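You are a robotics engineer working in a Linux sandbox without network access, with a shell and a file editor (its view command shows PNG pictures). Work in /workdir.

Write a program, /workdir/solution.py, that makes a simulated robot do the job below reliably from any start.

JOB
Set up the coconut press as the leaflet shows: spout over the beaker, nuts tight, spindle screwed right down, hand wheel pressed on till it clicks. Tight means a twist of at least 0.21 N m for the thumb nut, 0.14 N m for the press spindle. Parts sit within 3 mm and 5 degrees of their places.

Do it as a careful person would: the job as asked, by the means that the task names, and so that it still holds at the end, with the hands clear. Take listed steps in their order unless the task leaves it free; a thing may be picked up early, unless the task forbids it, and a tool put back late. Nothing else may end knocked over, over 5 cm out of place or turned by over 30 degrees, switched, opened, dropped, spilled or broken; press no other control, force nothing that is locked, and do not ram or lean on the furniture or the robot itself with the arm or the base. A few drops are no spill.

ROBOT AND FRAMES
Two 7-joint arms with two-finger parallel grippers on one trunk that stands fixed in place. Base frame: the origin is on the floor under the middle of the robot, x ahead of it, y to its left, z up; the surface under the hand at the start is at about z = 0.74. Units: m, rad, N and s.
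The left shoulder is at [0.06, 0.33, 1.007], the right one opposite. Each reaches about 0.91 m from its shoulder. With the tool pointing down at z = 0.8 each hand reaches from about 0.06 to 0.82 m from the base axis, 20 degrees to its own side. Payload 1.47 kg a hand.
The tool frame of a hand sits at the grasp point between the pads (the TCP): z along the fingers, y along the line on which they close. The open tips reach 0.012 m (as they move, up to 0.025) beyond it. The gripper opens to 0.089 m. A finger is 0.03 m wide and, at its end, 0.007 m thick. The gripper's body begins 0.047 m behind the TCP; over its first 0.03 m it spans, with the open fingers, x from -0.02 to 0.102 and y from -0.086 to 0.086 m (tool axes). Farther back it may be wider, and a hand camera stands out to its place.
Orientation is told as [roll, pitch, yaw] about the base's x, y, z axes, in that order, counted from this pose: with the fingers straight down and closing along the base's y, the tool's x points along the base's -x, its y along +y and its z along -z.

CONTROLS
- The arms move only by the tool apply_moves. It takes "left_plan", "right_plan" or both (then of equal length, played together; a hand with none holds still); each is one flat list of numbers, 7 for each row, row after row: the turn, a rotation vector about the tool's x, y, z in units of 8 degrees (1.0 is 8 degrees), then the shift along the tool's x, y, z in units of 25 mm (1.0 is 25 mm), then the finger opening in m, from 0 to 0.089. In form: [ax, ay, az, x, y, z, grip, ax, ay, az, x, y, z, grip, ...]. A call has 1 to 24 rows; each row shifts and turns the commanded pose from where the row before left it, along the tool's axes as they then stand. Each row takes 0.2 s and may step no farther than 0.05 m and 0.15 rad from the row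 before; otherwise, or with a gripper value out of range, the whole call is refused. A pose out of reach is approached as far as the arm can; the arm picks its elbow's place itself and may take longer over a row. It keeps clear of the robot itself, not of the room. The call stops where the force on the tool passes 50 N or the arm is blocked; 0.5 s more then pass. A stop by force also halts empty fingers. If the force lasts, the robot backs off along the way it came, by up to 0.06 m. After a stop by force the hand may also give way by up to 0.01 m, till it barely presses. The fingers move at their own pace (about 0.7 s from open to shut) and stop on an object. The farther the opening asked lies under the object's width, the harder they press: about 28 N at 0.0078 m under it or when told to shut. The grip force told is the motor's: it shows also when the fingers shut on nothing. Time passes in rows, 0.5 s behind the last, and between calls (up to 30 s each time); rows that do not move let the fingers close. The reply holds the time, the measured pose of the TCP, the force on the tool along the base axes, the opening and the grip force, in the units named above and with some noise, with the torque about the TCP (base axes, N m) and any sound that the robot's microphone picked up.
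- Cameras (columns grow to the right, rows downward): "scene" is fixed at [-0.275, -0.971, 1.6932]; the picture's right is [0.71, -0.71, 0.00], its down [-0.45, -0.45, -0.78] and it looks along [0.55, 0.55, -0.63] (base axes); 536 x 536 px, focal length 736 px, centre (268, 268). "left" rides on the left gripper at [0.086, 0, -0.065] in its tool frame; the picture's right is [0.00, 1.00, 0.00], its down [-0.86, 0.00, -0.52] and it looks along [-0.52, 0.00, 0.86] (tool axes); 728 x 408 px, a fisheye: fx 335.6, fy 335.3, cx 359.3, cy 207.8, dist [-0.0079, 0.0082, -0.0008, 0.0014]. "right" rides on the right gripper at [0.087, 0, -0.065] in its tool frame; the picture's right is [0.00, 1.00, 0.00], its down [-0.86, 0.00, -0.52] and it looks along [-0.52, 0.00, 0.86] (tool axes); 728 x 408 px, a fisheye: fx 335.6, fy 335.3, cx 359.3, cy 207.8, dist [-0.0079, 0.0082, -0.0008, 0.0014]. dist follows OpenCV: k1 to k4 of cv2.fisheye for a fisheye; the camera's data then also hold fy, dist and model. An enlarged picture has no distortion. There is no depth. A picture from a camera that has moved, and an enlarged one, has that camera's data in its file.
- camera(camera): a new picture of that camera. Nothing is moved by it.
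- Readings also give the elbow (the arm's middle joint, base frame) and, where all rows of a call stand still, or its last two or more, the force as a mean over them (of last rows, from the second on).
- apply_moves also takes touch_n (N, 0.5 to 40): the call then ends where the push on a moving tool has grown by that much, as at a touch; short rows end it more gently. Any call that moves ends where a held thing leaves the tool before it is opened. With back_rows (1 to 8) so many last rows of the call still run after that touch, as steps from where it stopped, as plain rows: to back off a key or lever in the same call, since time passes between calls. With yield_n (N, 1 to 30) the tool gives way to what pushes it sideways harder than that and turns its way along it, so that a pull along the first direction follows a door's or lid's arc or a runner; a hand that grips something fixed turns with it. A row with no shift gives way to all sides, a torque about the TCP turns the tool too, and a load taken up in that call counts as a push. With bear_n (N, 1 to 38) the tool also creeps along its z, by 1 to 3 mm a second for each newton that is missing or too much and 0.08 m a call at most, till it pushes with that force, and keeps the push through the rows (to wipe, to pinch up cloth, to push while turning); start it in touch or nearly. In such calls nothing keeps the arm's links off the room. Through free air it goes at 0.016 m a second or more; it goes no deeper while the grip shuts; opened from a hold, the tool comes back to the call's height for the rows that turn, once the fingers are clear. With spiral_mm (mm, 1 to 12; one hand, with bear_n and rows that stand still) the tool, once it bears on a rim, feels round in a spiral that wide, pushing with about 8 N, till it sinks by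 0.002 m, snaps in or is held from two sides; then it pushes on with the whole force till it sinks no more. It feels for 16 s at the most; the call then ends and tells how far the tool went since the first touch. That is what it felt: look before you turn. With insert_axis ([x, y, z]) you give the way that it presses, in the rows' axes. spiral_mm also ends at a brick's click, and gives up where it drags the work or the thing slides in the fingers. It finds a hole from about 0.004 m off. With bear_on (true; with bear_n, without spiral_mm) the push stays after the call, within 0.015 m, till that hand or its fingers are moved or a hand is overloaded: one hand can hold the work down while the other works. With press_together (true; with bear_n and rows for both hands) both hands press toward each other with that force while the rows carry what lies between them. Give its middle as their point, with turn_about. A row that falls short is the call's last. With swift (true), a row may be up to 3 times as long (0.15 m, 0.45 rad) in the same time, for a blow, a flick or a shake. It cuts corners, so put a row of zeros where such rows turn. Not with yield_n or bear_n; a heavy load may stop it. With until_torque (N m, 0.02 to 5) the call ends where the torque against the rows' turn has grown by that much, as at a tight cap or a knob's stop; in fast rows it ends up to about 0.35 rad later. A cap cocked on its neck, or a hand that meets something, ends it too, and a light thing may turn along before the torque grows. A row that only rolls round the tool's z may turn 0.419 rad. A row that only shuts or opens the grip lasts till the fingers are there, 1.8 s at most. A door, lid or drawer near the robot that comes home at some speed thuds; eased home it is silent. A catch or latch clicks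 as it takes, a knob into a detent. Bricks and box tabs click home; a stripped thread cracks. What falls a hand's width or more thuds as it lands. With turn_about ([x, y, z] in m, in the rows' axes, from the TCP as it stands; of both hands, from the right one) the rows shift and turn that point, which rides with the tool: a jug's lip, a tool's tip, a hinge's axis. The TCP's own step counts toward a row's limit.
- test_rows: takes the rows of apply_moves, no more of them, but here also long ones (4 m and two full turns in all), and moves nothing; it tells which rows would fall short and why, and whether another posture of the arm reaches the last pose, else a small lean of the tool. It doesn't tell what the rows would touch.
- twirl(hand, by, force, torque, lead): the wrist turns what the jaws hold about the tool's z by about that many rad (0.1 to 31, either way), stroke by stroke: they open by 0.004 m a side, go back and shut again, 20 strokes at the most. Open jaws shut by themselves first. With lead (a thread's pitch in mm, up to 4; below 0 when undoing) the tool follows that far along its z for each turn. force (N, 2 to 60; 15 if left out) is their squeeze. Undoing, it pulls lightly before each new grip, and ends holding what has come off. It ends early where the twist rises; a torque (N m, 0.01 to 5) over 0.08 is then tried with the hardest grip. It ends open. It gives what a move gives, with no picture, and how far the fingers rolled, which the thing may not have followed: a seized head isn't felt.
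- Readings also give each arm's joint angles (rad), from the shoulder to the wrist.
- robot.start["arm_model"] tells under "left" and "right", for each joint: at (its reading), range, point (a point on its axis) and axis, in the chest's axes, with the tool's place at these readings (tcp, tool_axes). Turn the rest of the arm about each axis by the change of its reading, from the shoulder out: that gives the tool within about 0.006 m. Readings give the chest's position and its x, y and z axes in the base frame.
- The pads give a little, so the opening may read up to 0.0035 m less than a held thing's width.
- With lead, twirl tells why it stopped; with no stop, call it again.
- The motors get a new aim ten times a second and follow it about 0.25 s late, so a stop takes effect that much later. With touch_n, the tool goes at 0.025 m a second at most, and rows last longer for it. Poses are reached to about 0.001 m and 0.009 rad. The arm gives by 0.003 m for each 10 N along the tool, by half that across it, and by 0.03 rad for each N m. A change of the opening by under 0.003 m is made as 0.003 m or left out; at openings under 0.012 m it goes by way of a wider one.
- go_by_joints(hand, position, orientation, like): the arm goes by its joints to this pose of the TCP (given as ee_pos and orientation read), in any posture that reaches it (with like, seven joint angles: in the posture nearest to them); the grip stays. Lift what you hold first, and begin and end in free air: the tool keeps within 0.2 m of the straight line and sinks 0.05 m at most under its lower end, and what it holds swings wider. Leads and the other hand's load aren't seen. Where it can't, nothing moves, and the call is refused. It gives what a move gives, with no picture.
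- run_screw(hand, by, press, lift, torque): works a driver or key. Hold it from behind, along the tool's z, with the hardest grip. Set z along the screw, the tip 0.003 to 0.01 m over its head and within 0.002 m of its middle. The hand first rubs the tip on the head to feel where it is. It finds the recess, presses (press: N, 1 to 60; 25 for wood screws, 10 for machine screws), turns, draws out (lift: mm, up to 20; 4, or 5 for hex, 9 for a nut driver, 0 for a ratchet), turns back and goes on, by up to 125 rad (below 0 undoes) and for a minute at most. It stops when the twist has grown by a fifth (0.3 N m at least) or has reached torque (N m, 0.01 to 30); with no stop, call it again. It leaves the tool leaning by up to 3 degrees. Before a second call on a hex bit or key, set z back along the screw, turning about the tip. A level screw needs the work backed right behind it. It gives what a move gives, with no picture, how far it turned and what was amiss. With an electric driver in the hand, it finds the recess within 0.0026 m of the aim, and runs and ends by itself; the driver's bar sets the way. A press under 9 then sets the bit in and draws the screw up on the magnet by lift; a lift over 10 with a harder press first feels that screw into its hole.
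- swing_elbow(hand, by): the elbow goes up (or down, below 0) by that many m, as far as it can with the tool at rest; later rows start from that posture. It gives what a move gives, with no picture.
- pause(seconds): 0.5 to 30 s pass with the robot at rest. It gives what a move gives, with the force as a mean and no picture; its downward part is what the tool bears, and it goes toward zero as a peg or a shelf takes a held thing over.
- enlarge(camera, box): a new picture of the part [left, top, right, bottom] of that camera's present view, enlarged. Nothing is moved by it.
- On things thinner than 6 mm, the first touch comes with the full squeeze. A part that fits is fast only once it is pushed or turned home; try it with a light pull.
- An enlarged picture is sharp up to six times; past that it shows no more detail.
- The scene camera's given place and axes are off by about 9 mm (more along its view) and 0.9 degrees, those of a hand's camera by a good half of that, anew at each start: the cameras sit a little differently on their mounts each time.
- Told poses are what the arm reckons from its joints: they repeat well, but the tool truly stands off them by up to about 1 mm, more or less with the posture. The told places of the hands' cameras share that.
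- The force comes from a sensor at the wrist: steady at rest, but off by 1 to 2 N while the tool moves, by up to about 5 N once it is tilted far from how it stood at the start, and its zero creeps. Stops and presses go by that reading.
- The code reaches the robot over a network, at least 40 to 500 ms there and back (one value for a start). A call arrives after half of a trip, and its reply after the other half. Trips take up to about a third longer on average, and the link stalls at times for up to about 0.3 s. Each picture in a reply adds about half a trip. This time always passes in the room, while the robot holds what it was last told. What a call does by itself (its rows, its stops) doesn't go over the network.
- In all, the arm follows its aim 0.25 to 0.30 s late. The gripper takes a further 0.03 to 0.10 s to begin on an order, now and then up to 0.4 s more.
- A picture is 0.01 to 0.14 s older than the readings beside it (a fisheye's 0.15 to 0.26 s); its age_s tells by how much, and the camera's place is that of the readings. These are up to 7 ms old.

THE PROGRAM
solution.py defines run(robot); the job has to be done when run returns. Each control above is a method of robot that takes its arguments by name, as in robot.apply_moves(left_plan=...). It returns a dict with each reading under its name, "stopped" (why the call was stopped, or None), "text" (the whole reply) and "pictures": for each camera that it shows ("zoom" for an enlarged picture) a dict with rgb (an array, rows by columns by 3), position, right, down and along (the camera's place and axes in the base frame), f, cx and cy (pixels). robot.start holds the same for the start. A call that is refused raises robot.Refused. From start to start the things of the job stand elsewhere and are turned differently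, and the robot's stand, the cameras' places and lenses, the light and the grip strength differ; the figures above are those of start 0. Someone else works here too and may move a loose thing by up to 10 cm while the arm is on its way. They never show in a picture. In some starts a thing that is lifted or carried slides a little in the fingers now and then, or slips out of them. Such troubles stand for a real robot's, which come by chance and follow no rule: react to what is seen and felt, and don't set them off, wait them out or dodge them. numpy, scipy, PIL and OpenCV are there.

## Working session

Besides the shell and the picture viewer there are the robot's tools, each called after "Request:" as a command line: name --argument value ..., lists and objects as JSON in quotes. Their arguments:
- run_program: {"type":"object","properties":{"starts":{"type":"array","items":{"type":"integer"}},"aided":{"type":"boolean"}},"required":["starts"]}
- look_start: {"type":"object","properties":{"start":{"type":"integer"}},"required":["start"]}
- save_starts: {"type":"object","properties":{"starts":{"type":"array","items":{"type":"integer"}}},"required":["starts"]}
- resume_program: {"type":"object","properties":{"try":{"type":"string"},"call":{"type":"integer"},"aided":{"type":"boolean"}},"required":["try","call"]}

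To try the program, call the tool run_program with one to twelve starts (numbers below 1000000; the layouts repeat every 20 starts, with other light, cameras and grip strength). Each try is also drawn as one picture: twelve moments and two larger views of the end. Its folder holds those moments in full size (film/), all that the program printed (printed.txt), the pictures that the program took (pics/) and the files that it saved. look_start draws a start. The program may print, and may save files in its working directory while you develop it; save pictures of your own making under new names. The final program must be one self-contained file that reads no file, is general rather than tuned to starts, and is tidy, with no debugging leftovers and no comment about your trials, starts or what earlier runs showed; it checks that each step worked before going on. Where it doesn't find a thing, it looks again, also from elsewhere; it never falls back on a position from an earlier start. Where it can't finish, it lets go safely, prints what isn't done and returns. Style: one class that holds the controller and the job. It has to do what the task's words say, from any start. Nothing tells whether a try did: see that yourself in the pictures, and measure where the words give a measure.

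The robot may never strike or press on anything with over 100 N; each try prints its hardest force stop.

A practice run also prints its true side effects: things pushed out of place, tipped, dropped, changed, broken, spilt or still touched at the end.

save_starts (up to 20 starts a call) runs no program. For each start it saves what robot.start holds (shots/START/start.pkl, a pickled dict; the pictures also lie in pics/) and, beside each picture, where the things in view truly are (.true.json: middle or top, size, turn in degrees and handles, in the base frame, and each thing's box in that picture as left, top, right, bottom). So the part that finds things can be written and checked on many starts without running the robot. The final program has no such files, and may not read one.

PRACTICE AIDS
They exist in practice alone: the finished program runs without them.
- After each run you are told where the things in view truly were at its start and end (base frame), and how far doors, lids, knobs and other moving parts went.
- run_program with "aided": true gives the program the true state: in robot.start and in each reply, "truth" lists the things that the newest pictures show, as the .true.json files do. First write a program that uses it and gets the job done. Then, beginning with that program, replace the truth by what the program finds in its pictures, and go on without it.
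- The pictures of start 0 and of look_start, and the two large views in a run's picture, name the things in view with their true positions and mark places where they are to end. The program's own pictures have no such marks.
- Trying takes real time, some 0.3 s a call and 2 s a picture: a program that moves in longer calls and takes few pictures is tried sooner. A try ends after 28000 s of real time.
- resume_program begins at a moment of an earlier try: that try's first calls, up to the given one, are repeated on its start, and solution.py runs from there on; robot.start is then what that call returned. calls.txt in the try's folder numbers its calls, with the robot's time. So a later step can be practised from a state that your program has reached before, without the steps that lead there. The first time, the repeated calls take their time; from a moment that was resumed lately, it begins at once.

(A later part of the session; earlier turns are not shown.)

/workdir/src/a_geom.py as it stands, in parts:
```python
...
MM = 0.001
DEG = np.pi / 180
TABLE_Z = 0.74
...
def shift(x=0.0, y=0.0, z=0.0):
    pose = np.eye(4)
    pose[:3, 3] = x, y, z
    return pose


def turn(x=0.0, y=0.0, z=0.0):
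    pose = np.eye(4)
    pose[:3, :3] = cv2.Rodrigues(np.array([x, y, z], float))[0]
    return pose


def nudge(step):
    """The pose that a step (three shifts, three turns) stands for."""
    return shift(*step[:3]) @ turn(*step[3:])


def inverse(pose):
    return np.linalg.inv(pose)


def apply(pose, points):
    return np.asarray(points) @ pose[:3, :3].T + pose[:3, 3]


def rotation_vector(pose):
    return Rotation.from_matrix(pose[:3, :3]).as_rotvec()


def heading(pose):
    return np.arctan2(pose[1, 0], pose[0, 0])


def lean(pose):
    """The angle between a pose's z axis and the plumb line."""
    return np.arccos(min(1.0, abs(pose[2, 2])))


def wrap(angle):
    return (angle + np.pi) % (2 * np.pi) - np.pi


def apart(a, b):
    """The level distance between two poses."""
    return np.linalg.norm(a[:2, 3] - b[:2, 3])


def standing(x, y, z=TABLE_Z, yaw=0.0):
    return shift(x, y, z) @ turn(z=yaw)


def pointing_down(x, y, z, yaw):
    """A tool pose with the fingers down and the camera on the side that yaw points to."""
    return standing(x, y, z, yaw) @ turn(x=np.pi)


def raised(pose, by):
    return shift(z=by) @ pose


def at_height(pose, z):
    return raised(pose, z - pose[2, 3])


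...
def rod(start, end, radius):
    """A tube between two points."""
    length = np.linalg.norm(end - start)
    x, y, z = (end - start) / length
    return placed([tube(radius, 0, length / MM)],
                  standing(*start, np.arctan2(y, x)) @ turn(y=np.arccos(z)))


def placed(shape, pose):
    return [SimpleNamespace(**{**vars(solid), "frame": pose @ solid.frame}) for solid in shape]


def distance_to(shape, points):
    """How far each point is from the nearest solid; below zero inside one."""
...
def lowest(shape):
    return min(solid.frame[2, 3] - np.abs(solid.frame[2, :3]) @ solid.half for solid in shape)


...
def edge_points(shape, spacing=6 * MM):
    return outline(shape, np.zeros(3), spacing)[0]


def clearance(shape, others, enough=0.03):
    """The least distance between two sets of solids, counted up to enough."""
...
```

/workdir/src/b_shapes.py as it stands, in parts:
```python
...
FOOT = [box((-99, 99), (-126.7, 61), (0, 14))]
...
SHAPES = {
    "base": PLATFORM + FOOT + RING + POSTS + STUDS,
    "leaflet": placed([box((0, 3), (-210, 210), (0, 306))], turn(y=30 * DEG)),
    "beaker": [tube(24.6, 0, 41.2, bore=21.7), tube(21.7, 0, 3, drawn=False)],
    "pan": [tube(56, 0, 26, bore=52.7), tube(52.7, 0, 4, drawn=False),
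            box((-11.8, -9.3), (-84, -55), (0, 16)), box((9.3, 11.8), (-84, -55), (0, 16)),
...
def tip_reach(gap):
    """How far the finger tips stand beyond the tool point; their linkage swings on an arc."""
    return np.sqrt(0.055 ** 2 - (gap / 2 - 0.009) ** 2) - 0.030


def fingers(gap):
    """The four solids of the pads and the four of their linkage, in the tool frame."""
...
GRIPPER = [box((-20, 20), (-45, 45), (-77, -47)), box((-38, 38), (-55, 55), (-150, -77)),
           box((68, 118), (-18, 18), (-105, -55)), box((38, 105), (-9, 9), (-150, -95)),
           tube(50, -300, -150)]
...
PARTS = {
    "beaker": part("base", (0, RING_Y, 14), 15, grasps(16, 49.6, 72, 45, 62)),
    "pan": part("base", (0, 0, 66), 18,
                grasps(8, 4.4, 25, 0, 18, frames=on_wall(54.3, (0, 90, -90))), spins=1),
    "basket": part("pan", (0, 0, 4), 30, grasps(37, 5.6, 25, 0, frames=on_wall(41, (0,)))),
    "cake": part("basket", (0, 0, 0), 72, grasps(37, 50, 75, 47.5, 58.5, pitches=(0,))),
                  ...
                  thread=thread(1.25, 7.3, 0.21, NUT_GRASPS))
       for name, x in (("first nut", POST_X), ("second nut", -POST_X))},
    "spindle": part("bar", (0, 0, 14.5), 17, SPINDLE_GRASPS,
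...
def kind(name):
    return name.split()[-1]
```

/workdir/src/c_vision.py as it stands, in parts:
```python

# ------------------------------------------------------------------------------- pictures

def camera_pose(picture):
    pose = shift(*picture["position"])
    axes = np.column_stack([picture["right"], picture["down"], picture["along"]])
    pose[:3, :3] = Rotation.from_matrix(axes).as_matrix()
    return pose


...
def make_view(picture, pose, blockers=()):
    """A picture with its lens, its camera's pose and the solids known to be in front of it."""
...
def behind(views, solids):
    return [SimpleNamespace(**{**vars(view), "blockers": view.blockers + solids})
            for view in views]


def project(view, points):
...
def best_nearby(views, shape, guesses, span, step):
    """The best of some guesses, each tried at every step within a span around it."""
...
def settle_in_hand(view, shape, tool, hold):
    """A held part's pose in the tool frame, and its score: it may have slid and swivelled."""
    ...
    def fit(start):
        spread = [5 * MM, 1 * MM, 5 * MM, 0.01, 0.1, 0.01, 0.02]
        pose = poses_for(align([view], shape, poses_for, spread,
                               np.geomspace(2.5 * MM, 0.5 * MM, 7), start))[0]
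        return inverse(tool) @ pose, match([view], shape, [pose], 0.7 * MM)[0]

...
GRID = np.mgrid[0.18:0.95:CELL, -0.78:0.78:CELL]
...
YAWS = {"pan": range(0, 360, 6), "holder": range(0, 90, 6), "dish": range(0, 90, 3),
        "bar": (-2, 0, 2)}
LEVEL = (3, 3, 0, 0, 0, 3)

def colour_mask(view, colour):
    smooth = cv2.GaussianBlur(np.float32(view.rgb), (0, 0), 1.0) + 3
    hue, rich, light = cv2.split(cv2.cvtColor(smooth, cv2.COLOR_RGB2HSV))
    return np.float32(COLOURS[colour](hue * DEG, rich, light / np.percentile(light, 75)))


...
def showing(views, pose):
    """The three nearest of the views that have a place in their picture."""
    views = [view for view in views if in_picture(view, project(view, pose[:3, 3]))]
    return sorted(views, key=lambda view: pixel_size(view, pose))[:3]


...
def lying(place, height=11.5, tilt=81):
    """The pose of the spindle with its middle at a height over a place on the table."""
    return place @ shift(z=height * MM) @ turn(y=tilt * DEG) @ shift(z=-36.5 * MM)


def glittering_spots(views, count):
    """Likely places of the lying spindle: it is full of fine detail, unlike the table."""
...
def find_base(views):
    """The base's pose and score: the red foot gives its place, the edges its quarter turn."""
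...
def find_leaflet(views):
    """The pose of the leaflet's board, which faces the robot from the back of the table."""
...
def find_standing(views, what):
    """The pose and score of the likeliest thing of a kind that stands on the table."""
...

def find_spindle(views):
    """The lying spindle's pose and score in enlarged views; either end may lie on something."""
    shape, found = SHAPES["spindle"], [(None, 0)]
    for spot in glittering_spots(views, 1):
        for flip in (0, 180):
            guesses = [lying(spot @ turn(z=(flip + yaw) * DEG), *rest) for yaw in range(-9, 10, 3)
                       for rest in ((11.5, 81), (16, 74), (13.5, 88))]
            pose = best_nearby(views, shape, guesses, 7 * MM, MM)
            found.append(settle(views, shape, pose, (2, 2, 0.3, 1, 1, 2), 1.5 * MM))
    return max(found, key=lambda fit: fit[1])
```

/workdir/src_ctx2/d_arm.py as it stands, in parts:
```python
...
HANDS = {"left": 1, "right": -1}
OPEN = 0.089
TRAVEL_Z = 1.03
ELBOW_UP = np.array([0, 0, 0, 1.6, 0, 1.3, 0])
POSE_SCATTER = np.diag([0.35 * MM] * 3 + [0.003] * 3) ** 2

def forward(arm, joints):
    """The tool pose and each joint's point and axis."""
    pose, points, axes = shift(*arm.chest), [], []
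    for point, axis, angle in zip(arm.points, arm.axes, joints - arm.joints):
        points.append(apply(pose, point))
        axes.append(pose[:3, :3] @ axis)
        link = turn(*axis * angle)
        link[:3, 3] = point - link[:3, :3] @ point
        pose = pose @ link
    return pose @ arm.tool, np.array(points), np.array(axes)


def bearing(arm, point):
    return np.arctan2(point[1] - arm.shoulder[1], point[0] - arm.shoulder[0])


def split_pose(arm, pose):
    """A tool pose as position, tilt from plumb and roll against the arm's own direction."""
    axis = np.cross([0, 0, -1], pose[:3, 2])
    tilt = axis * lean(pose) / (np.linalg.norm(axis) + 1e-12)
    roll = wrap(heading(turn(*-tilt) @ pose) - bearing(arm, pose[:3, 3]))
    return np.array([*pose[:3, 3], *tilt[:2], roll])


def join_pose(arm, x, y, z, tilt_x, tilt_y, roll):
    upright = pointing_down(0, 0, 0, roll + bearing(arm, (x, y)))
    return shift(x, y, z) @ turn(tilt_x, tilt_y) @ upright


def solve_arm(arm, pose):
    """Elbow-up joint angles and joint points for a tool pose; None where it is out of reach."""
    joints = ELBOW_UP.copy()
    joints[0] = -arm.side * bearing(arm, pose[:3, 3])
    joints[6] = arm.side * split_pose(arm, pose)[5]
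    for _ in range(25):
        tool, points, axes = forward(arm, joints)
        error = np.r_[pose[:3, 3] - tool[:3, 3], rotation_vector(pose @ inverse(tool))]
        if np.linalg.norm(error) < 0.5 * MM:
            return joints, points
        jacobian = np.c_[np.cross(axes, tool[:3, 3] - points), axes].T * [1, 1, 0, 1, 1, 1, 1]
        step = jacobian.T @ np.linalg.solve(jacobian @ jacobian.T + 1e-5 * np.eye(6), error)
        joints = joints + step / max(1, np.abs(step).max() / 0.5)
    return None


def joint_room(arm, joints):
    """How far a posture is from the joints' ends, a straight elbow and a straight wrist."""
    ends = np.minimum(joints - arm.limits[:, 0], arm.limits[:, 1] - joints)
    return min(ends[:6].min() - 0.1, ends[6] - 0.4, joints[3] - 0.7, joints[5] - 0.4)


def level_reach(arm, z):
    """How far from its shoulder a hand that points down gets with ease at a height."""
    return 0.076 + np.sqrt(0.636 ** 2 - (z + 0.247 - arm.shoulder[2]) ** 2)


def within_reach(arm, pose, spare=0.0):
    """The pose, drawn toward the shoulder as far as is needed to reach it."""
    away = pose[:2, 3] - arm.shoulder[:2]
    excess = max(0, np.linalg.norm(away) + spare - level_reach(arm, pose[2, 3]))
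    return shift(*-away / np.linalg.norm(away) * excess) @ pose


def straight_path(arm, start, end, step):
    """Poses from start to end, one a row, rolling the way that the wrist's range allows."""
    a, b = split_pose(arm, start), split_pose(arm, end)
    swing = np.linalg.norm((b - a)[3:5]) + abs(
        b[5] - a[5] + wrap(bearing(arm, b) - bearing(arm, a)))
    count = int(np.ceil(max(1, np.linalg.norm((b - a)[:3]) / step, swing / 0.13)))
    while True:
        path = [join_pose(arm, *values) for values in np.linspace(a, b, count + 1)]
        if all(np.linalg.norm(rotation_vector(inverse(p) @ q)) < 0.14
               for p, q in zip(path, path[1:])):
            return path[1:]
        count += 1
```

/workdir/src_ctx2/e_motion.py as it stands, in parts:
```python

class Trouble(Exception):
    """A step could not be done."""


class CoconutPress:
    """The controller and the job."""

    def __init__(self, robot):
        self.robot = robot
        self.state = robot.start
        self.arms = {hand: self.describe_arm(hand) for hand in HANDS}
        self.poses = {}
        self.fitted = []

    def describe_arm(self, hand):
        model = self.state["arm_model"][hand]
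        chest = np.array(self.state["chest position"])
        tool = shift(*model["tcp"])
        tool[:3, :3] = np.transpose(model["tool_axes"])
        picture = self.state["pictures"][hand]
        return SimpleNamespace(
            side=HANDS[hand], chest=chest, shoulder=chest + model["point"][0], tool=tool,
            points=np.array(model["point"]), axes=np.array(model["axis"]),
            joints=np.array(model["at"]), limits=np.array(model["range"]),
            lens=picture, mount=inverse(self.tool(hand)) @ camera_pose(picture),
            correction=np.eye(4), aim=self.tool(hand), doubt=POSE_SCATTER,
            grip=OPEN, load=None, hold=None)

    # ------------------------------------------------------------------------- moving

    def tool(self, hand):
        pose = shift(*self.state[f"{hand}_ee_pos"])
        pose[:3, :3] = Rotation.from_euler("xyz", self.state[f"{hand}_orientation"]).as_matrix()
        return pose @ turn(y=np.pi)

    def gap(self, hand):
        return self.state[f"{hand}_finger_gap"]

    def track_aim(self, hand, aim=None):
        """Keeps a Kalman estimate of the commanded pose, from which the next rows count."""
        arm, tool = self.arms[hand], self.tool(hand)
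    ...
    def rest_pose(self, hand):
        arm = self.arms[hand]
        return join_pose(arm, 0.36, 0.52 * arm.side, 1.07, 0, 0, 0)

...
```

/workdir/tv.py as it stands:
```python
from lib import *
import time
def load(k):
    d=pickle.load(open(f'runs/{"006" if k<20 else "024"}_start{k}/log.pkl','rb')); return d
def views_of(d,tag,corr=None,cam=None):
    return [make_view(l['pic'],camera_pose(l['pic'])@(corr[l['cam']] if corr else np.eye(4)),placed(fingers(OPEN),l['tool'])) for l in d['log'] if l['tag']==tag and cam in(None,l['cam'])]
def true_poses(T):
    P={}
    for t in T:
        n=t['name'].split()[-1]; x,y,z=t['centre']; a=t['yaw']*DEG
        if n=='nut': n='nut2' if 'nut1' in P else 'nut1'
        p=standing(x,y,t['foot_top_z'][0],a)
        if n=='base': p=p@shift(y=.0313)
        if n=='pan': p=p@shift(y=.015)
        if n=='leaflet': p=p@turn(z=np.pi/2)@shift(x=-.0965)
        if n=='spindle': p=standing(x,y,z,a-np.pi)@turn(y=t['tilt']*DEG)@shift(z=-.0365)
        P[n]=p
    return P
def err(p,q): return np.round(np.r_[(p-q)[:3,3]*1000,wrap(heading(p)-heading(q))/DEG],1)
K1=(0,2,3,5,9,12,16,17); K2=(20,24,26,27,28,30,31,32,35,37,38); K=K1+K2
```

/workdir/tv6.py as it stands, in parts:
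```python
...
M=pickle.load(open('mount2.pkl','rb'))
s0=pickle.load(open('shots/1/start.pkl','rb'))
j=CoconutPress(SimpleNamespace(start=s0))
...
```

```bash
cd /workdir && python3 - <<'E'
s=open('src/c_vision.py').read()
s=s[:s.index('def find_spindle')]+'''def find_spindle(views):
    """The lying spindle's pose and score in enlarged views; either end may lie on something."""
    shape, found = SHAPES["spindle"], [(None, 0)]
    for spot, flip, propped in itertools.product(
            glittering_spots(views, 1), (0, 180), ((), (16, 74), (13.5, 88))):
        guesses = [lying(spot @ turn(z=(flip + yaw) * DEG), *propped) for yaw in range(-9, 10, 3)]
        if propped and clearance(placed(shape, guesses[3]), views[0].blockers) > 8 * MM:
            continue
        pose = best_nearby(views, shape, guesses, 8 * MM, MM)
        pose, score = settle(views, shape, pose, LEVEL, 1.5 * MM)
        if not propped or clearance(placed(shape, raised(pose, -3 * MM)), views[0].blockers) < -MM:
            found.append((pose, score))
    return max(found, key=lambda fit: fit[1])
'''
open('src/c_vision.py','w').write(s)

s=open('src/d_arm.py').read()
a=s.index('def level_reach'); b=s.index('def straight_path')
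s=s[:a]+'''def within_reach(arm, pose, spare=0.0):
    """The pose, drawn toward the shoulder as far as is needed to reach it with ease."""
    wrist = apply(pose, [0, 0, -0.247]) - arm.shoulder
    away = np.linalg.norm(wrist[:2])
    excess = max(0, away + spare - 0.076 - np.sqrt(0.636 ** 2 - wrist[2] ** 2))
    return shift(*-wrist[:2] / away * excess) @ pose


def backed_off(arm, pose):
    return within_reach(arm, pose @ shift(z=-0.075))


def column(arm, pose, top=TRAVEL_Z):
    """Poses from a pose up to a height, as plumb as the arm's reach allows."""
    heights = np.linspace(pose[2, 3], top, int(np.ceil(max(0, top - pose[2, 3]) / 0.045)) + 1)
    return [pose, *[within_reach(arm, at_height(pose, z)) for z in heights[1:]]]


def lookout(arm, place, yaw, aside=0.02):
    """A pose high up, from which the hand's camera sees a place from one side."""
    return within_reach(arm, pointing_down(*place[:2, 3], TRAVEL_Z, yaw) @ shift(x=aside), 0.02)


'''+s[b:]+'''

def strain(arm, tool, gap, solids, load=()):
    """How awkward a tool pose is; infinite where it is out of reach or hits something."""
    solved = tool[2, 2] < -0.5 and arm.side * tool[1, 3] > -0.3 and solve_arm(arm, tool)
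    if not solved or joint_room(arm, solved[0]) < 0:
        return np.inf
    joints, points = solved
    pads, body = placed(fingers(gap)[:4], tool), placed(fingers(gap)[4:] + GRIPPER, tool)
    close = clearance(pads + placed(load, tool), solids, 0.012)
    if close < MM or lowest(pads) < TABLE_Z + MM or lowest(body) < TABLE_Z + 0.01:
        return np.inf
    wide = clearance(body + rod(points[3], points[5], 55), solids)
    if wide < 4 * MM:
        return np.inf
    return (np.exp(-joint_room(arm, joints) / 0.15) + np.exp(-close / (4 * MM))
            + 3 * np.exp(-wide / 0.01) + 0.02 * joints[6] ** 2 + max(0, -arm.side * tool[1, 3]))
'''
open('src/d_arm.py','w').write(s)

s=open('src/e_motion.py').read()
s=s.replace('''        self.fitted = []
''','''        self.fitted = []
        self.table = None
        self.hand = "left"
''')
s=s.replace('''            lens=picture, mount=inverse(self.tool(hand)) @ camera_pose(picture),
            correction=np.eye(4), aim=self.tool(hand), doubt=POSE_SCATTER,
            grip=OPEN, load=None, hold=None)
''','''            lens=make_view(picture, None), mount=inverse(aim) @ camera_pose(picture),
            correction=np.eye(4), aim=aim, doubt=POSE_SCATTER, grip=OPEN)
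''')
s=s[:s.index('class Trouble')]+'''class Trouble(Exception):
    """A step could not be done."""


class CoconutPress:
    """The controller and the job. One hand works at a time while the other waits at its side."""

    def __init__(self, robot):
        self.robot = robot
        self.state = robot.start
        self.arms = {hand: describe_arm(robot.start, hand) for hand in HANDS}
        self.hand = "left"
        self.load = None
        self.poses = {}
        self.fitted = []
        self.table = None

    # ------------------------------------------------------------------------- moving

    @property
    def arm(self):
        return self.arms[self.hand]

    @property
    def tool(self):
        return tool_pose(self.state, self.hand)

    def reading(self, what):
        return np.array(self.state[f"{self.hand}_{what}"])

    def solids(self, *without):
        return [solid for name, pose in self.poses.items() if name not in without
                for solid in placed(shape_of(name), pose)]

    def carried(self, tool):
        return placed(shape_of(self.load.name), tool @ self.load.hold) if self.load else []

    def track_aim(self, aim=None):
        """Keeps a Kalman estimate of the commanded pose, from which the next rows count."""
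        arm, tool = self.arm, self.tool
        if aim is None or np.linalg.norm((tool - aim)[:3, 3]) > 5 * MM:
            arm.aim, arm.doubt = tool, 4 * POSE_SCATTER
            return
        carry = np.eye(6)
        carry[:3, 3:] = np.cross((aim - arm.aim)[:3, 3], np.eye(3))
        doubt = carry @ arm.doubt @ carry.T + 0.02 * POSE_SCATTER
        gain = doubt @ inverse(doubt + POSE_SCATTER)
        step = gain @ np.r_[(tool - aim)[:3, 3], rotation_vector(tool @ inverse(aim))]
        arm.aim = shift(*aim[:3, 3]) @ nudge(step) @ shift(*-aim[:3, 3]) @ aim
        arm.doubt = doubt - gain @ doubt

    def follow(self, path, **options):
        """Moves through the poses of a path; tells whether it got to the end unstopped."""
        for first in range(0, len(path), 24):
            poses, plan = path[first:first + 24], []
            for before, after in zip([self.arm.aim, *poses], poses):
                step = inverse(before) @ after
                plan += [*rotation_vector(step) / (8 * DEG), *step[:3, 3] / 0.025, self.arm.grip]
            options[f"{self.hand}_plan"] = np.round(plan, 6).tolist()
            self.state = self.robot.apply_moves(**options)
            self.track_aim(None if self.state["stopped"] else poses[-1])
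            if self.state["stopped"]:
                return False
        return True

    def move(self, *waypoints, step=0.03, **options):
        path = [pose for start, end in zip([self.arm.aim, *waypoints], waypoints)
                for pose in straight_path(self.arm, start, end, step)]
        return self.follow(path + path[-1:], **options)

    def go(self, *waypoints, step=0.025):
        """A move through free air, which has to arrive."""
        if not self.move(*waypoints, step=step):
            raise Trouble(self.state["stopped"])
        if np.linalg.norm((self.tool - waypoints[-1])[:3, 3]) > 0.01:
            raise Trouble("the arm fell short of its aim")

    def travel(self, goal):
        """Goes up, across at the lowest height that is clear of everything, and down."""
        solids, hand = self.solids(), fingers(self.arm.grip) + GRIPPER
        for top in (0, 0.93, TRAVEL_Z, TRAVEL_Z + 0.05, TRAVEL_Z + 0.1):
            up, down = column(self.arm, self.arm.aim, top), column(self.arm, goal, top)[::-1]
            if all(clearance(placed(hand, pose) + self.carried(pose), solids) > 0.018
                   for pose in straight_path(self.arm, up[-1], down[0], 0.02)):
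                break
        if len(up) > 1:
            self.go(*up[1:])
        self.go(down[0], step=0.035)
        self.go(*down)

    def set_grip(self, opening):
        self.arm.grip = opening
        self.follow([self.arm.aim])

    def use(self, hand):
        if hand != self.hand:
            self.rest()
            self.hand = hand

    def rest(self):
        self.travel(rest_pose(self.arm))
        self.straighten()

    def straighten(self):
        """Brings the arm to its own side, with the elbow up and the wrist in mid range."""
        rest = rest_pose(self.arm)
        angles = Rotation.from_matrix((rest @ turn(y=np.pi))[:3, :3]).as_euler("xyz")
        self.state = self.robot.go_by_joints(
            hand=self.hand, position=rest[:3, 3].tolist(), orientation=angles.tolist(),
            like=solve_arm(self.arm, rest)[0].tolist())
        self.track_aim()
'''
open('src/e_motion.py','w').write(s)

s=open('src/d_arm.py').read()
s=s.replace('''def forward(arm, joints):''','''def tool_pose(state, hand):
    pose = shift(*state[f"{hand}_ee_pos"])
    pose[:3, :3] = Rotation.from_euler("xyz", state[f"{hand}_orientation"]).as_matrix()
    return pose @ turn(y=np.pi)


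def describe_arm(start, hand):
    model, picture, aim = start["arm_model"][hand], start["pictures"][hand], tool_pose(start, hand)
    chest, tool = np.array(start["chest position"]), shift(*model["tcp"])
    tool[:3, :3] = np.transpose(model["tool_axes"])
    return SimpleNamespace(
        side=HANDS[hand], chest=chest, shoulder=chest + model["point"][0], tool=tool,
        points=np.array(model["point"]), axes=np.array(model["axis"]),
        joints=np.array(model["at"]), limits=np.array(model["range"]),
        lens=make_view(picture, None), mount=inverse(aim) @ camera_pose(picture),
        correction=np.eye(4), aim=aim, doubt=POSE_SCATTER, grip=OPEN)


def forward(arm, joints):''')
s=s.replace('''def solve_arm(arm, pose):''','''def rest_pose(arm):
    return join_pose(arm, 0.36, 0.52 * arm.side, REST_Z, 0, 0, 0)


def solve_arm(arm, pose):''')
s=s.replace('TRAVEL_Z = 1.03','TRAVEL_Z, REST_Z = 1.04, 1.07')
open('src/d_arm.py','w').write(s)
s=open('src/b_shapes.py').read()
s+='''

def shape_of(name):
    return SHAPES[kind(name)]
'''
open('src/b_shapes.py','w').write(s)
E
cat > src/f_seeing.py <<'E'

    # ------------------------------------------------------------------------- seeing

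    def look(self, solids=None):
        """A view from the working hand's camera: all of it, or enlarged on some solids."""
        arm = self.arm
        self.state = self.robot.pause(seconds=0.5)
        if solids is None:
            picture = self.robot.camera(camera=self.hand)["pictures"][self.hand]
        else:
            arm.lens.pose = self.tool @ arm.mount @ arm.correction
            size = np.array(arm.lens.rgb.shape[1::-1])
            pixels = project(arm.lens, edge_points(solids)).clip(0, size)
            side = int(np.clip(np.ptp(pixels, axis=0).max() + 80, 180, size[1]))
            corner = np.clip((pixels.min(0) + pixels.max(0) - side) / 2, 0, size - side).astype(int)
            frame = np.r_[corner, corner + side].tolist()
            picture = self.robot.enlarge(camera=self.hand, box=frame)["pictures"]["zoom"]
        return make_view(picture, camera_pose(picture) @ arm.correction,
                         placed(fingers(self.reading("finger_gap")), self.tool))

    def look_from(self, pose, solids=None):
        self.travel(pose)
        if self.arm.grip != OPEN:
            self.set_grip(OPEN)
        return self.look(solids)

    def survey(self, x):
        """For each hand, views of its half of the table from a line across it."""
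        views = {}
        for hand in sorted(HANDS, key=lambda other: other != self.hand):
            self.use(hand)
            side = self.arm.side
            views[hand] = [self.look_from(pointing_down(x, side * y, 1.06, side * 90 * DEG))
                           for y in (0.54, 0.33, 0.12)]
        return views

    def calibrate_camera(self):
        """Measures how the working hand's camera sits on its mount; returns the change."""
        for rolls in ((150, 80, -80, -150), (-125, -45, 45, 125), (160, 100, 0, -100, -160)):
            base = self.poses["base"]
            foot, shape = base @ FOOT[0].frame, placed(SHAPES["base"], base)
            yaws = bearing(self.arm, foot[:3, 3]) + np.multiply(rolls, self.arm.side * DEG)
            views = [self.look_from(lookout(self.arm, foot, yaw, 0.05), shape) for yaw in yaws]
            change, base, score = calibrate(views, base)
            if score > 0.54:
                self.arm.correction = self.arm.correction @ change
                self.poses["base"] = base
                return change
        raise Trouble("the base doesn't look as it should from all sides")

    def take_stock(self, x):
        """Finds everything on the table."""
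        self.poses = {}
        survey = self.survey(x)
        views = [view for hand in survey for view in survey[hand]]
        base, score = find_base(views)
        if score < 0.2:
            raise Trouble("the base was not found")
        self.poses["base"] = base
        for hand in reversed(survey):
            self.use(hand)
            change = self.calibrate_camera()
            for view in survey[hand]:
                view.pose = view.pose @ change
        self.poses["leaflet"] = find_leaflet(views)
        for name in ("bar", "pan", "basket", "plate", "wheel", "beaker", "cake", "first nut",
                     "second nut", "holder"):
            if not self.find(name, views) and name in PARTS:
                raise Trouble(f"the {name} was not found")
        under = at_height(self.poses["cake"], TABLE_Z)
        self.poses["dish"] = best_nearby(
            showing(behind(views, self.solids()), under), SHAPES["dish"],
            [under @ turn(z=yaw * DEG) for yaw in YAWS["dish"]], 6 * MM, 3 * MM)
        self.table = cv2.convexHull(np.float32([pose[:2, 3] for pose in self.poses.values()]))
        self.poses["spindle"] = lying(glittering_spots(behind(views, self.solids()), 1)[0])

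    def find(self, name, views):
        """Seeks a loose thing in wide views, notes its pose and tells whether it is there."""
        views = behind(views, self.solids(name))
        if name == "spindle":
            return any(self.inspect_spindle(spot) for spot in glittering_spots(views, 2))
        pose, score = find_standing(views, kind(name))
        if score > 0.36:
            self.poses[name] = pose
        return score > 0.36

    def inspect_spindle(self, spot):
        """Looks closely from two sides at a place where the spindle may lie."""
        shape = placed(SHAPES["spindle"], lying(spot))
        views = [self.look_from(lookout(self.arm, spot, heading(spot) + yaw * DEG), shape)
                 for yaw in (125, 235)]
        pose, score = find_spindle(behind(views, self.solids("spindle")))
        if score > least_score("spindle"):
            self.poses["spindle"] = pose
        return score > least_score("spindle")

    def find_again(self, name):
        """Seeks a loose part around where it was last, then all over the table."""
        last, views = self.poses[name], []
        if self.arm.side * last[1, 3] < -0.1:
            self.use("left" if last[1, 3] > 0 else "right")
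        for yaw in heading(self.arm.aim) + np.array([0, 120, -120]) * DEG:
            views.append(self.look_from(lookout(self.arm, last, yaw)))
            if self.find(name, views):
                return
        for x in SURVEY_LINES[:2]:
            if self.find(name, sum(self.survey(x).values(), [])):
                return
        raise Trouble(f"the {name} was not found")

    def measure(self, name, view, span=4 * MM, spread=LEVEL):
        """Corrects the pose of a thing that should be about where it is known to be."""
        views = behind([view], self.solids(name) + self.carried(self.tool))
        shape, known = shape_of(name), self.poses[name]
        fits = [settle(views, shape, guess, spread, 2 * MM)
                for guess in (known, best_nearby(views, shape, [known], span, MM))]
        pose, score = max(fits, key=lambda fit: fit[1])
        if score < least_score(name):
            raise Trouble(f"the {name} is not where it was")
        self.poses[name] = pose
        return score

    def look_at(self, name):
        return self.look(placed(shape_of(name), self.poses[name]))

    def measure_hold(self, view):
        load = self.load
        hold, score = settle_in_hand(behind([view], self.solids())[0], shape_of(load.name),
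                                     self.tool, load.hold)
        if score < least_score(load.name):
            raise Trouble(f"the {load.name} doesn't sit in the fingers as it should")
        load.hold = hold
        return score

    def seat(self, name):
        return self.poses[PARTS[name].parent] @ PARTS[name].seat

    def is_seated(self, name, sunk=0.0):
        """Looks whether a part sits level in its place, sunk by so much along its thread."""
        part, view = PARTS[name], self.look_at(name)
        seat, views = raised(self.seat(name), -sunk), behind([view], self.solids(name))
        guess = best_nearby(views, shape_of(name), [seat], 4 * MM, MM)
        pose, score = settle(views, shape_of(name), guess, LEVEL, 2 * MM)
        free, free_score = settle(views, shape_of(name), pose, (3, 3, 3, 3, 3, 3))
        askew = lean(free) > 2.5 * DEG or abs((free - seat)[2, 3]) > 2.5 * MM
        if askew and free_score > 1.15 * score:
            self.poses[name] = free
            return False
        self.poses[name] = pose
        turned = len(part.spins) == 1 and abs(heading(inverse(seat) @ pose)) > 3 * DEG
        return score > least_score(name) and apart(pose, seat) < 2.5 * MM and not turned
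E
cat > src/g_plan.py <<'E'

    # ----------------------------------------------------------------------- planning

    def in_press(self, name, pose):
        return np.linalg.norm((pose - self.seat(name))[:3, 3]) < 0.015

    def best_spin(self, name, pose, hand, grasp):
        """The least strain with which a hand can hold a part at a pose, and the spin for it."""
        arm, part, seated = self.arms[hand], PARTS[name], self.in_press(name, pose)
        solids = self.solids(name, "basket" if name == "cake" and seated else None)
        gap = grasp.release if seated else grasp.opening
        load, best = placed(shape_of(name)[:3], inverse(grasp.pose)), (np.inf, None)
        for spin in part.spins:
            tool = pose @ spin @ grasp.pose
            empty = [tool, tool @ shift(z=-0.035), *column(arm, backed_off(arm, tool))]
            laden = column(arm, raised(tool, part.free)) if seated else []
            worst = 0
            for index, stop in enumerate(empty + laden):
                if worst < best[0]:
                    worst = max(worst, strain(arm, stop, gap, solids, load * (index > len(empty))))
            if worst < best[0]:
                best = worst, spin
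        return best

    def best_move(self, name, source, goal, known):
        """The easiest way for one hand to bring a part from one pose to another, if any."""
        def end(pose, hand, grasp):
            key = pose.tobytes(), hand, id(grasp)
            if key not in known:
                known[key] = self.best_spin(name, pose, hand, grasp)
            return known[key]

        best = SimpleNamespace(cost=np.inf)
        for grasp, hand in itertools.product(PARTS[name].grasps, HANDS):
            cost = grasp.cost + 0.1 * (hand != self.hand)
            for pose in (goal, source) if self.in_press(name, goal) else (source, goal):
                cost += end(pose, hand, grasp)[0] if cost < best.cost else 0
            if cost < best.cost:
                best = SimpleNamespace(cost=cost, hand=hand, grasp=grasp, goal=goal,
                                       take=end(source, hand, grasp)[1],
                                       give=end(goal, hand, grasp)[1])
        return best

    def free_places(self, name, near):
        """Poses in which a part could rest on a bare part of the table, the handiest first."""
        spots = [standing(x, y) for x, y in GRID[:, ::12, ::12].reshape(2, -1).T
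                 if cv2.pointPolygonTest(self.table, (x, y), False) > 0]
        room = distance_to(self.solids(name), np.array(spots)[:, :3, 3] + [0, 0, 5 * MM])
        room -= max(0.04, np.linalg.norm(edge_points(shape_of(name))[:, :2], axis=1).max())
        merits = [min(free, 0.05) - 0.1 * apart(spot, near) - 0.3 * abs(spot[0, 3] - 0.45)
                  for spot, free in zip(spots, room)]
        places = [spots[index] @ turn(z=yaw * DEG) for index in np.argsort(merits)[:-9:-1]
                  for yaw in range(0, 360, 45 if name in ("pan", "spindle") else 360)
                  if room[index] > 5 * MM]
        return [lying(place) for place in places] if name == "spindle" else places

    def plan(self, name):
        """The next move of a part: to its seat, or to a place from which that is much easier."""
        source, seat, known = self.poses[name], self.seat(name), {}
        best = self.best_move(name, source, seat, known)
        least = best.cost - RELAY_COST
        for index, place in enumerate(self.free_places(name, source) if least > 1 else []):
            if index >= 16 and np.isfinite(least):
                break
            onward = self.best_move(name, place, seat, known)
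            if onward.cost < least:
                move = self.best_move(name, source, place, known)
                if move.cost + onward.cost < least:
                    best, least = move, move.cost + onward.cost
        if np.isinf(least):
            raise Trouble(f"the {name} lies where no hand can take it")
        return best
E
cat > src/h_job.py <<'E'

    # ------------------------------------------------------------- picking and placing

    def pick(self, name, move):
        def aim():
            return self.poses[name] @ move.take @ grasp.pose

        grasp, seated = move.grasp, self.in_press(name, self.poses[name])
        self.use(move.hand)
        self.set_grip(grasp.release if seated else grasp.opening)
        self.travel(backed_off(self.arm, aim()))
        self.measure(name, self.look_at(name), 10 * MM)
        if not self.move(aim() @ shift(z=-0.05), aim(), step=5 * MM, touch_n=TOUCH):
            if np.linalg.norm((self.tool - aim())[:3, 3]) > 2 * MM:
                raise Trouble(f"the fingers met something on their way to the {name}")
            self.go(raised(self.arm.aim, MM))
        self.measure(name, self.look_at(name))
        hold = inverse(grasp.pose)
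        offset = (inverse(self.tool) @ aim())[:3, 3] * [1, 0, 1]
        self.set_grip(grasp.squeeze)
        self.load = SimpleNamespace(name=name, grasp=grasp, hold=shift(*offset) @ hold)
        del self.poses[name]
        self.go(raised(self.arm.aim, PARTS[name].free if seated else 5 * MM), step=5 * MM)
        if not seated:
            self.go(backed_off(self.arm, self.arm.aim), step=0.015)
        if not self.is_holding():
            raise Trouble(f"the {name} is not in the fingers")

    def is_holding(self):
        return (abs(self.reading("finger_gap") - self.load.grasp.width) < 3.5 * MM
                and self.reading("finger_force") > 1)

    def sink(self, goal):
        """Lowers the load as long as it gives; returns how far above the goal it came to rest."""
        while True:
            before = self.tool[2, 3]
            free = self.move(raised(goal, -1.5 * MM), step=3 * MM, touch_n=TOUCH)
            if not self.is_holding():
                raise Trouble(f"the {self.load.name} slipped out")
            height = self.tool[2, 3] - goal[2, 3]
            if free or height < SEATED or before - self.tool[2, 3] < 1.5 * MM:
                return height
            goal = at_height(self.tool, goal[2, 3])

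    def insert(self, name, move):
        """Brings the load down into its seat, feeling around where it comes to rest too high."""
        def aim():
            return self.seat(name) @ move.give @ inverse(self.load.hold)

        def take_aim(span):
            view = self.look(placed(shape_of(name), self.seat(name)) + self.carried(self.tool)
                             + placed(shape_of(part.parent), self.poses[part.parent]))
            self.measure_hold(view)
            spread = (2, 2, 2, 0, 0, 1) if lean(self.tool) > 40 * DEG else LEVEL
            self.measure(part.parent, view, span, spread)

        part = PARTS[name]
        self.travel(column(self.arm, raised(aim(), part.free))[-1])
        take_aim(8 * MM)
        self.go(*column(self.arm, raised(aim(), part.free))[::-1], step=0.015)
        take_aim(2 * MM)
        self.go(raised(aim(), part.free))
        if name == "cake":
            return self.lower_cake(aim())
        height = self.sink(raised(aim(), 2 * MM * (name == "plate")))
        for offset in SEARCH:
            if height < SEATED:
                return
            self.go(raised(self.arm.aim, 3 * MM))
            self.measure_hold(self.look(self.carried(self.tool)))
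            goal = shift(offset.real, offset.imag) @ aim()
            self.go(at_height(goal, self.arm.aim[2, 3]))
            height = self.sink(goal)
        self.go(raised(aim(), part.free))
        raise Trouble(f"the {name} doesn't go into its place")

    def lower_cake(self, goal):
        """Lowers the cake as deep into the basket as the fingers can open."""
        deepest = self.poses["basket"][2, 3] + 41.5 * MM + tip_reach(self.load.grasp.width)
        goal = at_height(goal, max(goal[2, 3], deepest))
        self.move(goal, step=4 * MM, touch_n=TOUCH)
        if self.tool[2, 3] - goal[2, 3] > 6 * MM:
            raise Trouble("the cake doesn't go into the basket")

    def release(self):
        """Opens the fingers and draws them back."""
        load, self.load = self.load, None
        self.poses[load.name] = self.tool @ load.hold
        self.set_grip(load.grasp.release)
        self.withdraw()

    def withdraw(self):
        self.go(self.arm.aim @ shift(z=-0.03), backed_off(self.arm, self.arm.aim), step=8 * MM)

    def lay_down(self, place):
        """Puts the load on a bare place on the table."""
        self.travel(backed_off(self.arm, place @ inverse(self.load.hold)))
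        goal = place @ inverse(self.load.hold)
        self.move(raised(goal, 0.02), raised(goal, -MM), step=4 * MM, touch_n=TOUCH)
        self.release()

    def free_hand(self):
        """After a trouble: puts down what the hand still holds and gets clear."""
        if self.load and self.is_holding():
            name, grasp = self.load.name, self.load.grasp
            self.go(*column(self.arm, self.arm.aim), step=0.015)
            for place in self.free_places(name, self.tool):
                cost, spin = self.best_spin(name, place, self.hand, grasp)
                if np.isfinite(cost):
                    return self.lay_down(place @ spin)
            raise Trouble(f"there is no room to put the {name} down")
        if self.load:
            return self.release()
        self.withdraw()

    def press_home(self):
        """Pushes the held wheel down, harder each time, till it clicks."""
        for force in (14, 22, 30, 36, 40):
            if self.state.get("heard"):
                break
            self.move(raised(self.arm.aim, -0.018), step=MM, touch_n=force)
        if not self.state.get("heard"):
            raise Trouble("the wheel doesn't click")

    def place(self, name):
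        """Brings a part into its seat, looking for it anew whenever something goes wrong."""
        lost = name == "spindle"
        for _ in range(ATTEMPTS):
            if lost:
                self.find_again(name)
            move, lost = self.plan(name), True
            try:
                self.pick(name, move)
                if not self.in_press(name, move.goal):
                    self.lay_down(move.goal @ move.give)
                    continue
                self.insert(name, move)
                if name == "wheel":
                    self.press_home()
                self.release()
                if self.is_seated(name):
                    return
                lost = False
            except Trouble as trouble:
                print(f"Trying again: {trouble}.")
                self.free_hand()
        raise Trouble(f"the {name} could not be put in its place")

    # ----------------------------------------------------------------------- screwing

    def plan_strokes(self, name):
        """The hand, grasp, first yaw and length of the longest free stroke around a thread."""
        thread, centre = PARTS[name].thread, shift(*self.poses[name][:3, 3])
        solids, best = self.solids(name), SimpleNamespace(merit=0)
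        for grasp, hand in itertools.product(thread.grasps, HANDS):
            arm = self.arms[hand]
            yaws = bearing(arm, centre[:3, 3]) + np.arange(135, -136, -15) * DEG
            strains = [max(strain(arm, raised(centre, z) @ turn(z=yaw) @ grasp.pose,
                                  grasp.release, solids) for z in (0.02, -thread.travel))
                       for yaw in yaws]
            for first, last in itertools.combinations(range(len(yaws)), 2):
                cost = max(strains[first:last + 1]) + 3 * grasp.cost + 0.3 * (hand != self.hand)
                if (last - first) / (3 + cost) > best.merit:
                    best = SimpleNamespace(merit=(last - first) / (3 + cost), hand=hand,
                                           grasp=grasp, yaw=yaws[first],
                                           angle=yaws[first] - yaws[last])
        if not best.merit:
            raise Trouble(f"no hand can turn the {name}")
        return best

    def twist(self, grasp, angle, pitch=0.0, **options):
        """Turns the hand clockwise about the gripped part's axis, following a thread's pitch."""
        row = 0.14 if lean(grasp.pose) > DEG else 0.3 if pitch else 0.4
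        axis = self.arm.aim @ inverse(grasp.pose)
        angles = np.linspace(0, angle, int(np.ceil(abs(angle) / row)) + 2)[1:]
        return self.follow([axis @ standing(0, 0, -pitch * by / (2 * np.pi), -by) @ grasp.pose
                            for by in angles], **options)

    def torque_about(self, name):
        lever = (self.tool - self.poses[name])[:3, 3]
        return (self.reading("moment") + np.cross(lever, self.reading("force")))[2]

    def tighten(self, name, strokes, unloaded):
        """Turns on in small steps and tells whether the twist got well over the one asked."""
        thread, torques = PARTS[name].thread, [0, 0]
        for _ in range(min(14, int(strokes.angle / 0.08))):
            self.twist(strokes.grasp, 0.08, thread.pitch / 2)
            torques.append(self.torque_about(name) - unloaded)
            if np.mean(torques[-3:]) > 1.35 * thread.torque:
                break
        return sorted(torques)[-2] > 1.15 * thread.torque

    def screw(self, name):
        """Turns a part down its thread, stroke by stroke, till it is tight."""
        def first_grip():
            x, y, z = *self.poses[name][:2, 3], top - min(sunk, thread.travel)
            return standing(x, y, z, strokes.yaw) @ grasp.pose

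        thread, strokes = PARTS[name].thread, self.plan_strokes(name)
        grasp, top, sunk, stiff = strokes.grasp, self.seat(name)[2, 3], 0.0, False
        advance = thread.pitch * strokes.angle / (2 * np.pi)
        self.use(strokes.hand)
        self.set_grip(grasp.opening)
        self.travel(backed_off(self.arm, first_grip()))
        self.measure(name, self.look_at(name))
        if not self.move(first_grip() @ shift(z=-0.035), first_grip(), step=5 * MM, touch_n=TOUCH):
            raise Trouble(f"the fingers met something on their way to the {name}")
        self.measure(name, self.look_at(name))
        while sunk < 1.5 * thread.travel + 4 * advance:
            self.go(first_grip())
            unloaded, start = self.torque_about(name), self.arm.aim
            self.set_grip(grasp.squeeze)
            if stiff and self.tighten(name, strokes, unloaded):
                self.set_grip(grasp.opening)
                self.withdraw()
                if self.is_seated(name, thread.travel):
                    return
                raise Trouble(f"the {name} is tight but not down")
            stiff = not stiff and not self.twist(grasp, strokes.angle, thread.pitch,
                                                 until_torque=0.6 * thread.torque)
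            sunk += advance
            self.set_grip(grasp.release)
            rolls = [split_pose(self.arm, pose)[5] for pose in (self.arm.aim, start)]
            self.twist(grasp, rolls[0] - rolls[1])
        raise Trouble(f"the {name} doesn't get tight")

    # ------------------------------------------------------------------------ the job

    def get_ready(self):
        for self.hand in reversed(HANDS):
            self.follow([at_height(self.tool, z) for z in np.linspace(self.tool[2, 3], REST_Z, 6)])
            self.straighten()
        for x in SURVEY_LINES[:-1]:
            try:
                return self.take_stock(x)
            except Trouble as trouble:
                print(f"Looking again: {trouble}.")
        self.take_stock(SURVEY_LINES[-1])

    def set_up(self):
        try:
            self.get_ready()
            for name, part in PARTS.items():
                self.place(name)
                if part.thread:
                    self.screw(name)
                self.fitted.append(name)
            print("The press is set up.")
        except (Trouble, self.robot.Refused) as trouble:
            missing = ", ".join(name for name in PARTS if name not in self.fitted)
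            print(f"Stopped: {trouble}. Not done: {missing}.")
            self.free_hand()
        self.rest()


def run(robot):
    CoconutPress(robot).set_up()
E
python3 - <<'E'
s=open('/workdir/src/e_motion.py').read()
s=s.replace('''class Trouble(''','''# --------------------------------------------------------------------------------- the job

SURVEY_LINES = (0.5, 0.4, 0.58)
TOUCH = 4
SEATED = 2.5 * MM
SEARCH = [0j, *[radius * MM * np.exp(2j * np.pi * index / count)
                for radius, count in ((1.1, 6), (2.2, 10)) for index in range(count)]]
RELAY_COST = 2.5
ATTEMPTS = 7


class Trouble(''')
open('/workdir/src/e_motion.py','w').write('\n\n'+s.lstrip('\n'))
s=open('/workdir/src/c_vision.py').read()
s=s.replace('''def colour_mask(view, colour):''','''def least_score(name):
    """The share of a thing's outline that a close view must show; some have faint edges."""
    return {"cake": 0.15, "spindle": 0.17}.get(name, 0.3)


def colour_mask(view, colour):''')
open('/workdir/src/c_vision.py','w').write(s)
E
cat > dev_log.py <<'E'


import pickle,time,traceback
np.set_printoptions(precision=1,suppress=True,linewidth=200)
T0=time.time(); LOG=open('log.txt','w'); TRUTH={}; SNAP={}
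def say(*a): print(*a,file=LOG,flush=True)
CENTRE={'base':(0,-.0313,.098),'pan':(0,-.015,.013),'beaker':(0,0,.0205),'basket':(0,0,.031),'cake':(0,0,.024),'plate':(0,0,.019),'bar':(0,0,.0105),'nut':(0,0,.008),'spindle':(0,0,.0365),'wheel':(0,0,.016),'holder':(0,0,.015)}
def terr(name,pose):
    T=[t for t in TRUTH.get('now',[]) if t['name'].split()[-1]==kind(name)]
    if not T or kind(name) not in CENTRE: return f'at {(pose[:3,3]-[0,0,.74])*1000} lean {lean(pose)/DEG:.1f}'
    c=apply(pose,CENTRE[kind(name)]); t=min(T,key=lambda t:np.linalg.norm(c-t['centre']))
    y=f" yaw {wrap(heading(pose)-t['yaw']*DEG)/DEG:.1f}" if name in('pan','base') else ''
    return f"err {(c-t['centre'])*1000} lean {lean(pose)/DEG:.1f}/{t['tilt']}{y} true {t['centre']}"
class Spy:
    def __init__(s,robot): s.r=robot; s.start=robot.start; s.Refused=robot.Refused; s.n=0; s.t=0
    def __getattr__(s,name):
        def call(**k):
            r=getattr(s.r,name)(**k); s.n+=1; s.t=r.get('time_s',s.t)
            h=k.get('hand') or ('left' if 'left_plan' in k else 'right' if 'right_plan' in k else None)
            o={a:(round(b,3) if isinstance(b,float) else b) for a,b in k.items() if a not in('left_plan','right_plan','hand','like','position','orientation')}
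            if h:
                x={a:b for a,b in r.items() if not a.startswith(('left','right','chest','text','pictures','truth','time_s','stopped ')) and b is not None}
                say(f"  #{s.n} t{s.t:.0f} {name[:5]} {h[0]} {o or ''} p",np.array(r[h+'_ee_pos'])*1000-[0,0,740],'o',r[h+'_orientation'],'F',r[h+'_force'],'M',r[h+'_moment'],'g',round(r[h+'_finger_gap']*1000,1),r[h+'_finger_force'],'J',np.array(r[h+'_joint angles']),x or '')
            elif name!='pause':
                say(f"  #{s.n} {name} {o}"); TRUTH['now']=r.get('truth') or []
                j=s.job; SNAP[s.n]=dict(hand=j.hand,tool=j.tool,gap=float(j.reading('finger_gap')),poses=dict(j.poses),load=j.load and SimpleNamespace(**vars(j.load)),corr={h:j.arms[h].correction for h in HANDS},truth=TRUTH['now'],table=j.table,fitted=list(j.fitted))
            return r
        return call
def traced(fn,before=None,after=None):
    def call(j,*a,**k):
        if before: say(f'#{j.robot.n} t{j.robot.t:.0f}/{time.time()-T0:.0f} >',fn.__name__,before(j,*a,**k))
        t=time.process_time()
        try: r=fn(j,*a,**k)
        except Trouble as e:
            say(f'#{j.robot.n} !!',fn.__name__,e); raise
        if after: say(f'#{j.robot.n} <',fn.__name__,after(j,r,*a,**k),f'({time.process_time()-t:.1f}s)')
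        return r
    setattr(CoconutPress,fn.__name__,call)
C_=CoconutPress
for f_ in (C_.place,C_.screw,C_.find_again): traced(f_,lambda j,n,*a,**k:n)
traced(C_.free_hand,lambda j:'')
traced(C_.take_stock,lambda j,x:x)
traced(C_.calibrate_camera,None,lambda j,r:f"{j.hand} {r[:3,3]*1000} {rotation_vector(r)*1000} "+terr('base',j.poses['base']))
traced(C_.measure,None,lambda j,r,n,*a,**k:f'{n} {r:.2f} '+terr(n,j.poses[n]))
traced(C_.measure_hold,None,lambda j,r,*a:f"{j.load.name} {r:.2f} slid {(j.load.hold-inverse(j.load.grasp.pose))[:3,3]*1000} {rotation_vector(j.load.hold@j.load.grasp.pose)/DEG} "+terr(j.load.name,j.tool@j.load.hold))
traced(C_.is_seated,None,lambda j,r,n,*a:f"{n} {r} off {(j.poses[n]-j.seat(n))[:3,3]*1000} {FITS[-2:]} "+terr(n,j.poses[n]))
traced(C_.inspect_spindle,None,lambda j,r,*a:f"{r} {FITS[-2:]} "+terr('spindle',j.poses['spindle']))
traced(C_.plan,None,lambda j,r,n:f"{n} {r.hand} grasp {[g is r.grasp for g in PARTS[n].grasps].index(True)} cost {r.cost:.2f} take {heading(r.take)/DEG:.0f} give {heading(r.give)/DEG:.0f} {'' if j.in_press(n,r.goal) else 'RELAY '+str(r.goal[:3,3]*1000)}")
traced(C_.plan_strokes,None,lambda j,r,n:f"{n} {r.hand} pitch {lean(r.grasp.pose)/DEG:.0f} angle {r.angle:.1f}")
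traced(C_.sink,None,lambda j,r,*a:f'{r*1000:.1f}')
traced(C_.tighten,None,lambda j,r,*a:f'{r}')
FITS=[]
def settle(*a,_f=settle,**k):
    p,s=_f(*a,**k); FITS.append(f'{s:.2f} z{p[2,3]*1000-740:.1f} l{lean(p)/DEG:.1f}'); return p,s
def calibrate(*a,_f=calibrate):
    r=_f(*a); say('calib score',round(r[2],3)); return r
def run(robot):
    spy=Spy(robot); spy.job=j=CoconutPress(spy)
    try: j.set_up()
    except Exception: say(traceback.format_exc()); print(traceback.format_exc()[-400:])
    pickle.dump(SNAP,open('snap.pkl','wb'))
E
cat > tp.py <<'E'
from tv import *
import sys,tr
s0=pickle.load(open('shots/1/start.pkl','rb'))
for k in K[int(sys.argv[1])::2]:
    d=load(k); T=true_poses(d['truth']); j=CoconutPress(SimpleNamespace(start=s0))
    T['first nut']=T.pop('nut1'); T['second nut']=T.pop('nut2')
    Y={2:40,12:154,32:154,17:158,37:158,35:169,38:-27}
    if k in Y:
        c=T['spindle']@shift(z=.0365); T['spindle']=lying(standing(*c[:2,3],yaw=Y[k]*DEG),c[2,3]*1000-740,lean(c)/DEG)
    j.poses={n:p for n,p in T.items() if kind(n) in SHAPES}
    j.table=cv2.convexHull(np.float32([p[:2,3] for p in j.poses.values()]))
    o=f'{k}: '
    for n,p in PARTS.items():
        for it in range(3):
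            t=time.time()
            try: r=j.plan(n)
            except Trouble as e: o+=f' [{n} FAIL]'; break
            o+=f" {kind(n)[:4]} {r.hand[0]}{[g is r.grasp for g in p.grasps].index(True)} {r.cost:.1f}({time.time()-t:.0f}s)"; j.hand=r.hand
            j.poses[n]=r.goal
            if j.in_press(n,r.goal): break
            o+='RELAY'
        j.poses[n]=j.seat(n)
        if p.thread:
            t=time.time(); r=j.plan_strokes(n); o+=f" [{r.hand[0]} {lean(r.grasp.pose)/DEG:.0f} {r.angle:.1f} {time.time()-t:.0f}s]"; j.hand=r.hand
            j.poses[n]=raised(j.seat(n),-p.thread.travel)
    print(o,flush=True)
E
export OMP_NUM_THREADS=1; timeout 550 python3 tp.py 0 > o0 2>&1 & timeout 550 python3 tp.py 1 > o1 2>&1; wait; cat o0 o1
```

```text
Traceback (most recent call last):
  File "/workdir/tp.py", line 1, in <module>
    from tv import *
  File "/workdir/tv.py", line 1, in <module>
    from lib import *
  File "/workdir/lib.py", line 2, in <module>
    for _f in sorted(glob.glob('/workdir/src/*.py')): exec(compile(open(_f).read(),_f,'exec'))
                                                           ~~~~~~~^^^^^^^^^^^^^^^^^^^^^^^^^^^
  File "/workdir/src/f_seeing.py", line 4
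    def look(self, solids=None):
IndentationError: unexpected indent
Traceback (most recent call last):
  File "/workdir/tp.py", line 1, in <module>
    from tv import *
  File "/workdir/tv.py", line 1, in <module>
    from lib import *
  File "/workdir/lib.py", line 2, in <module>
    for _f in sorted(glob.glob('/workdir/src/*.py')): exec(compile(open(_f).read(),_f,'exec'))
                                                           ~~~~~~~^^^^^^^^^^^^^^^^^^^^^^^^^^^
  File "/workdir/src/f_seeing.py", line 4
    def look(self, solids=None):
IndentationError: unexpected indent
```

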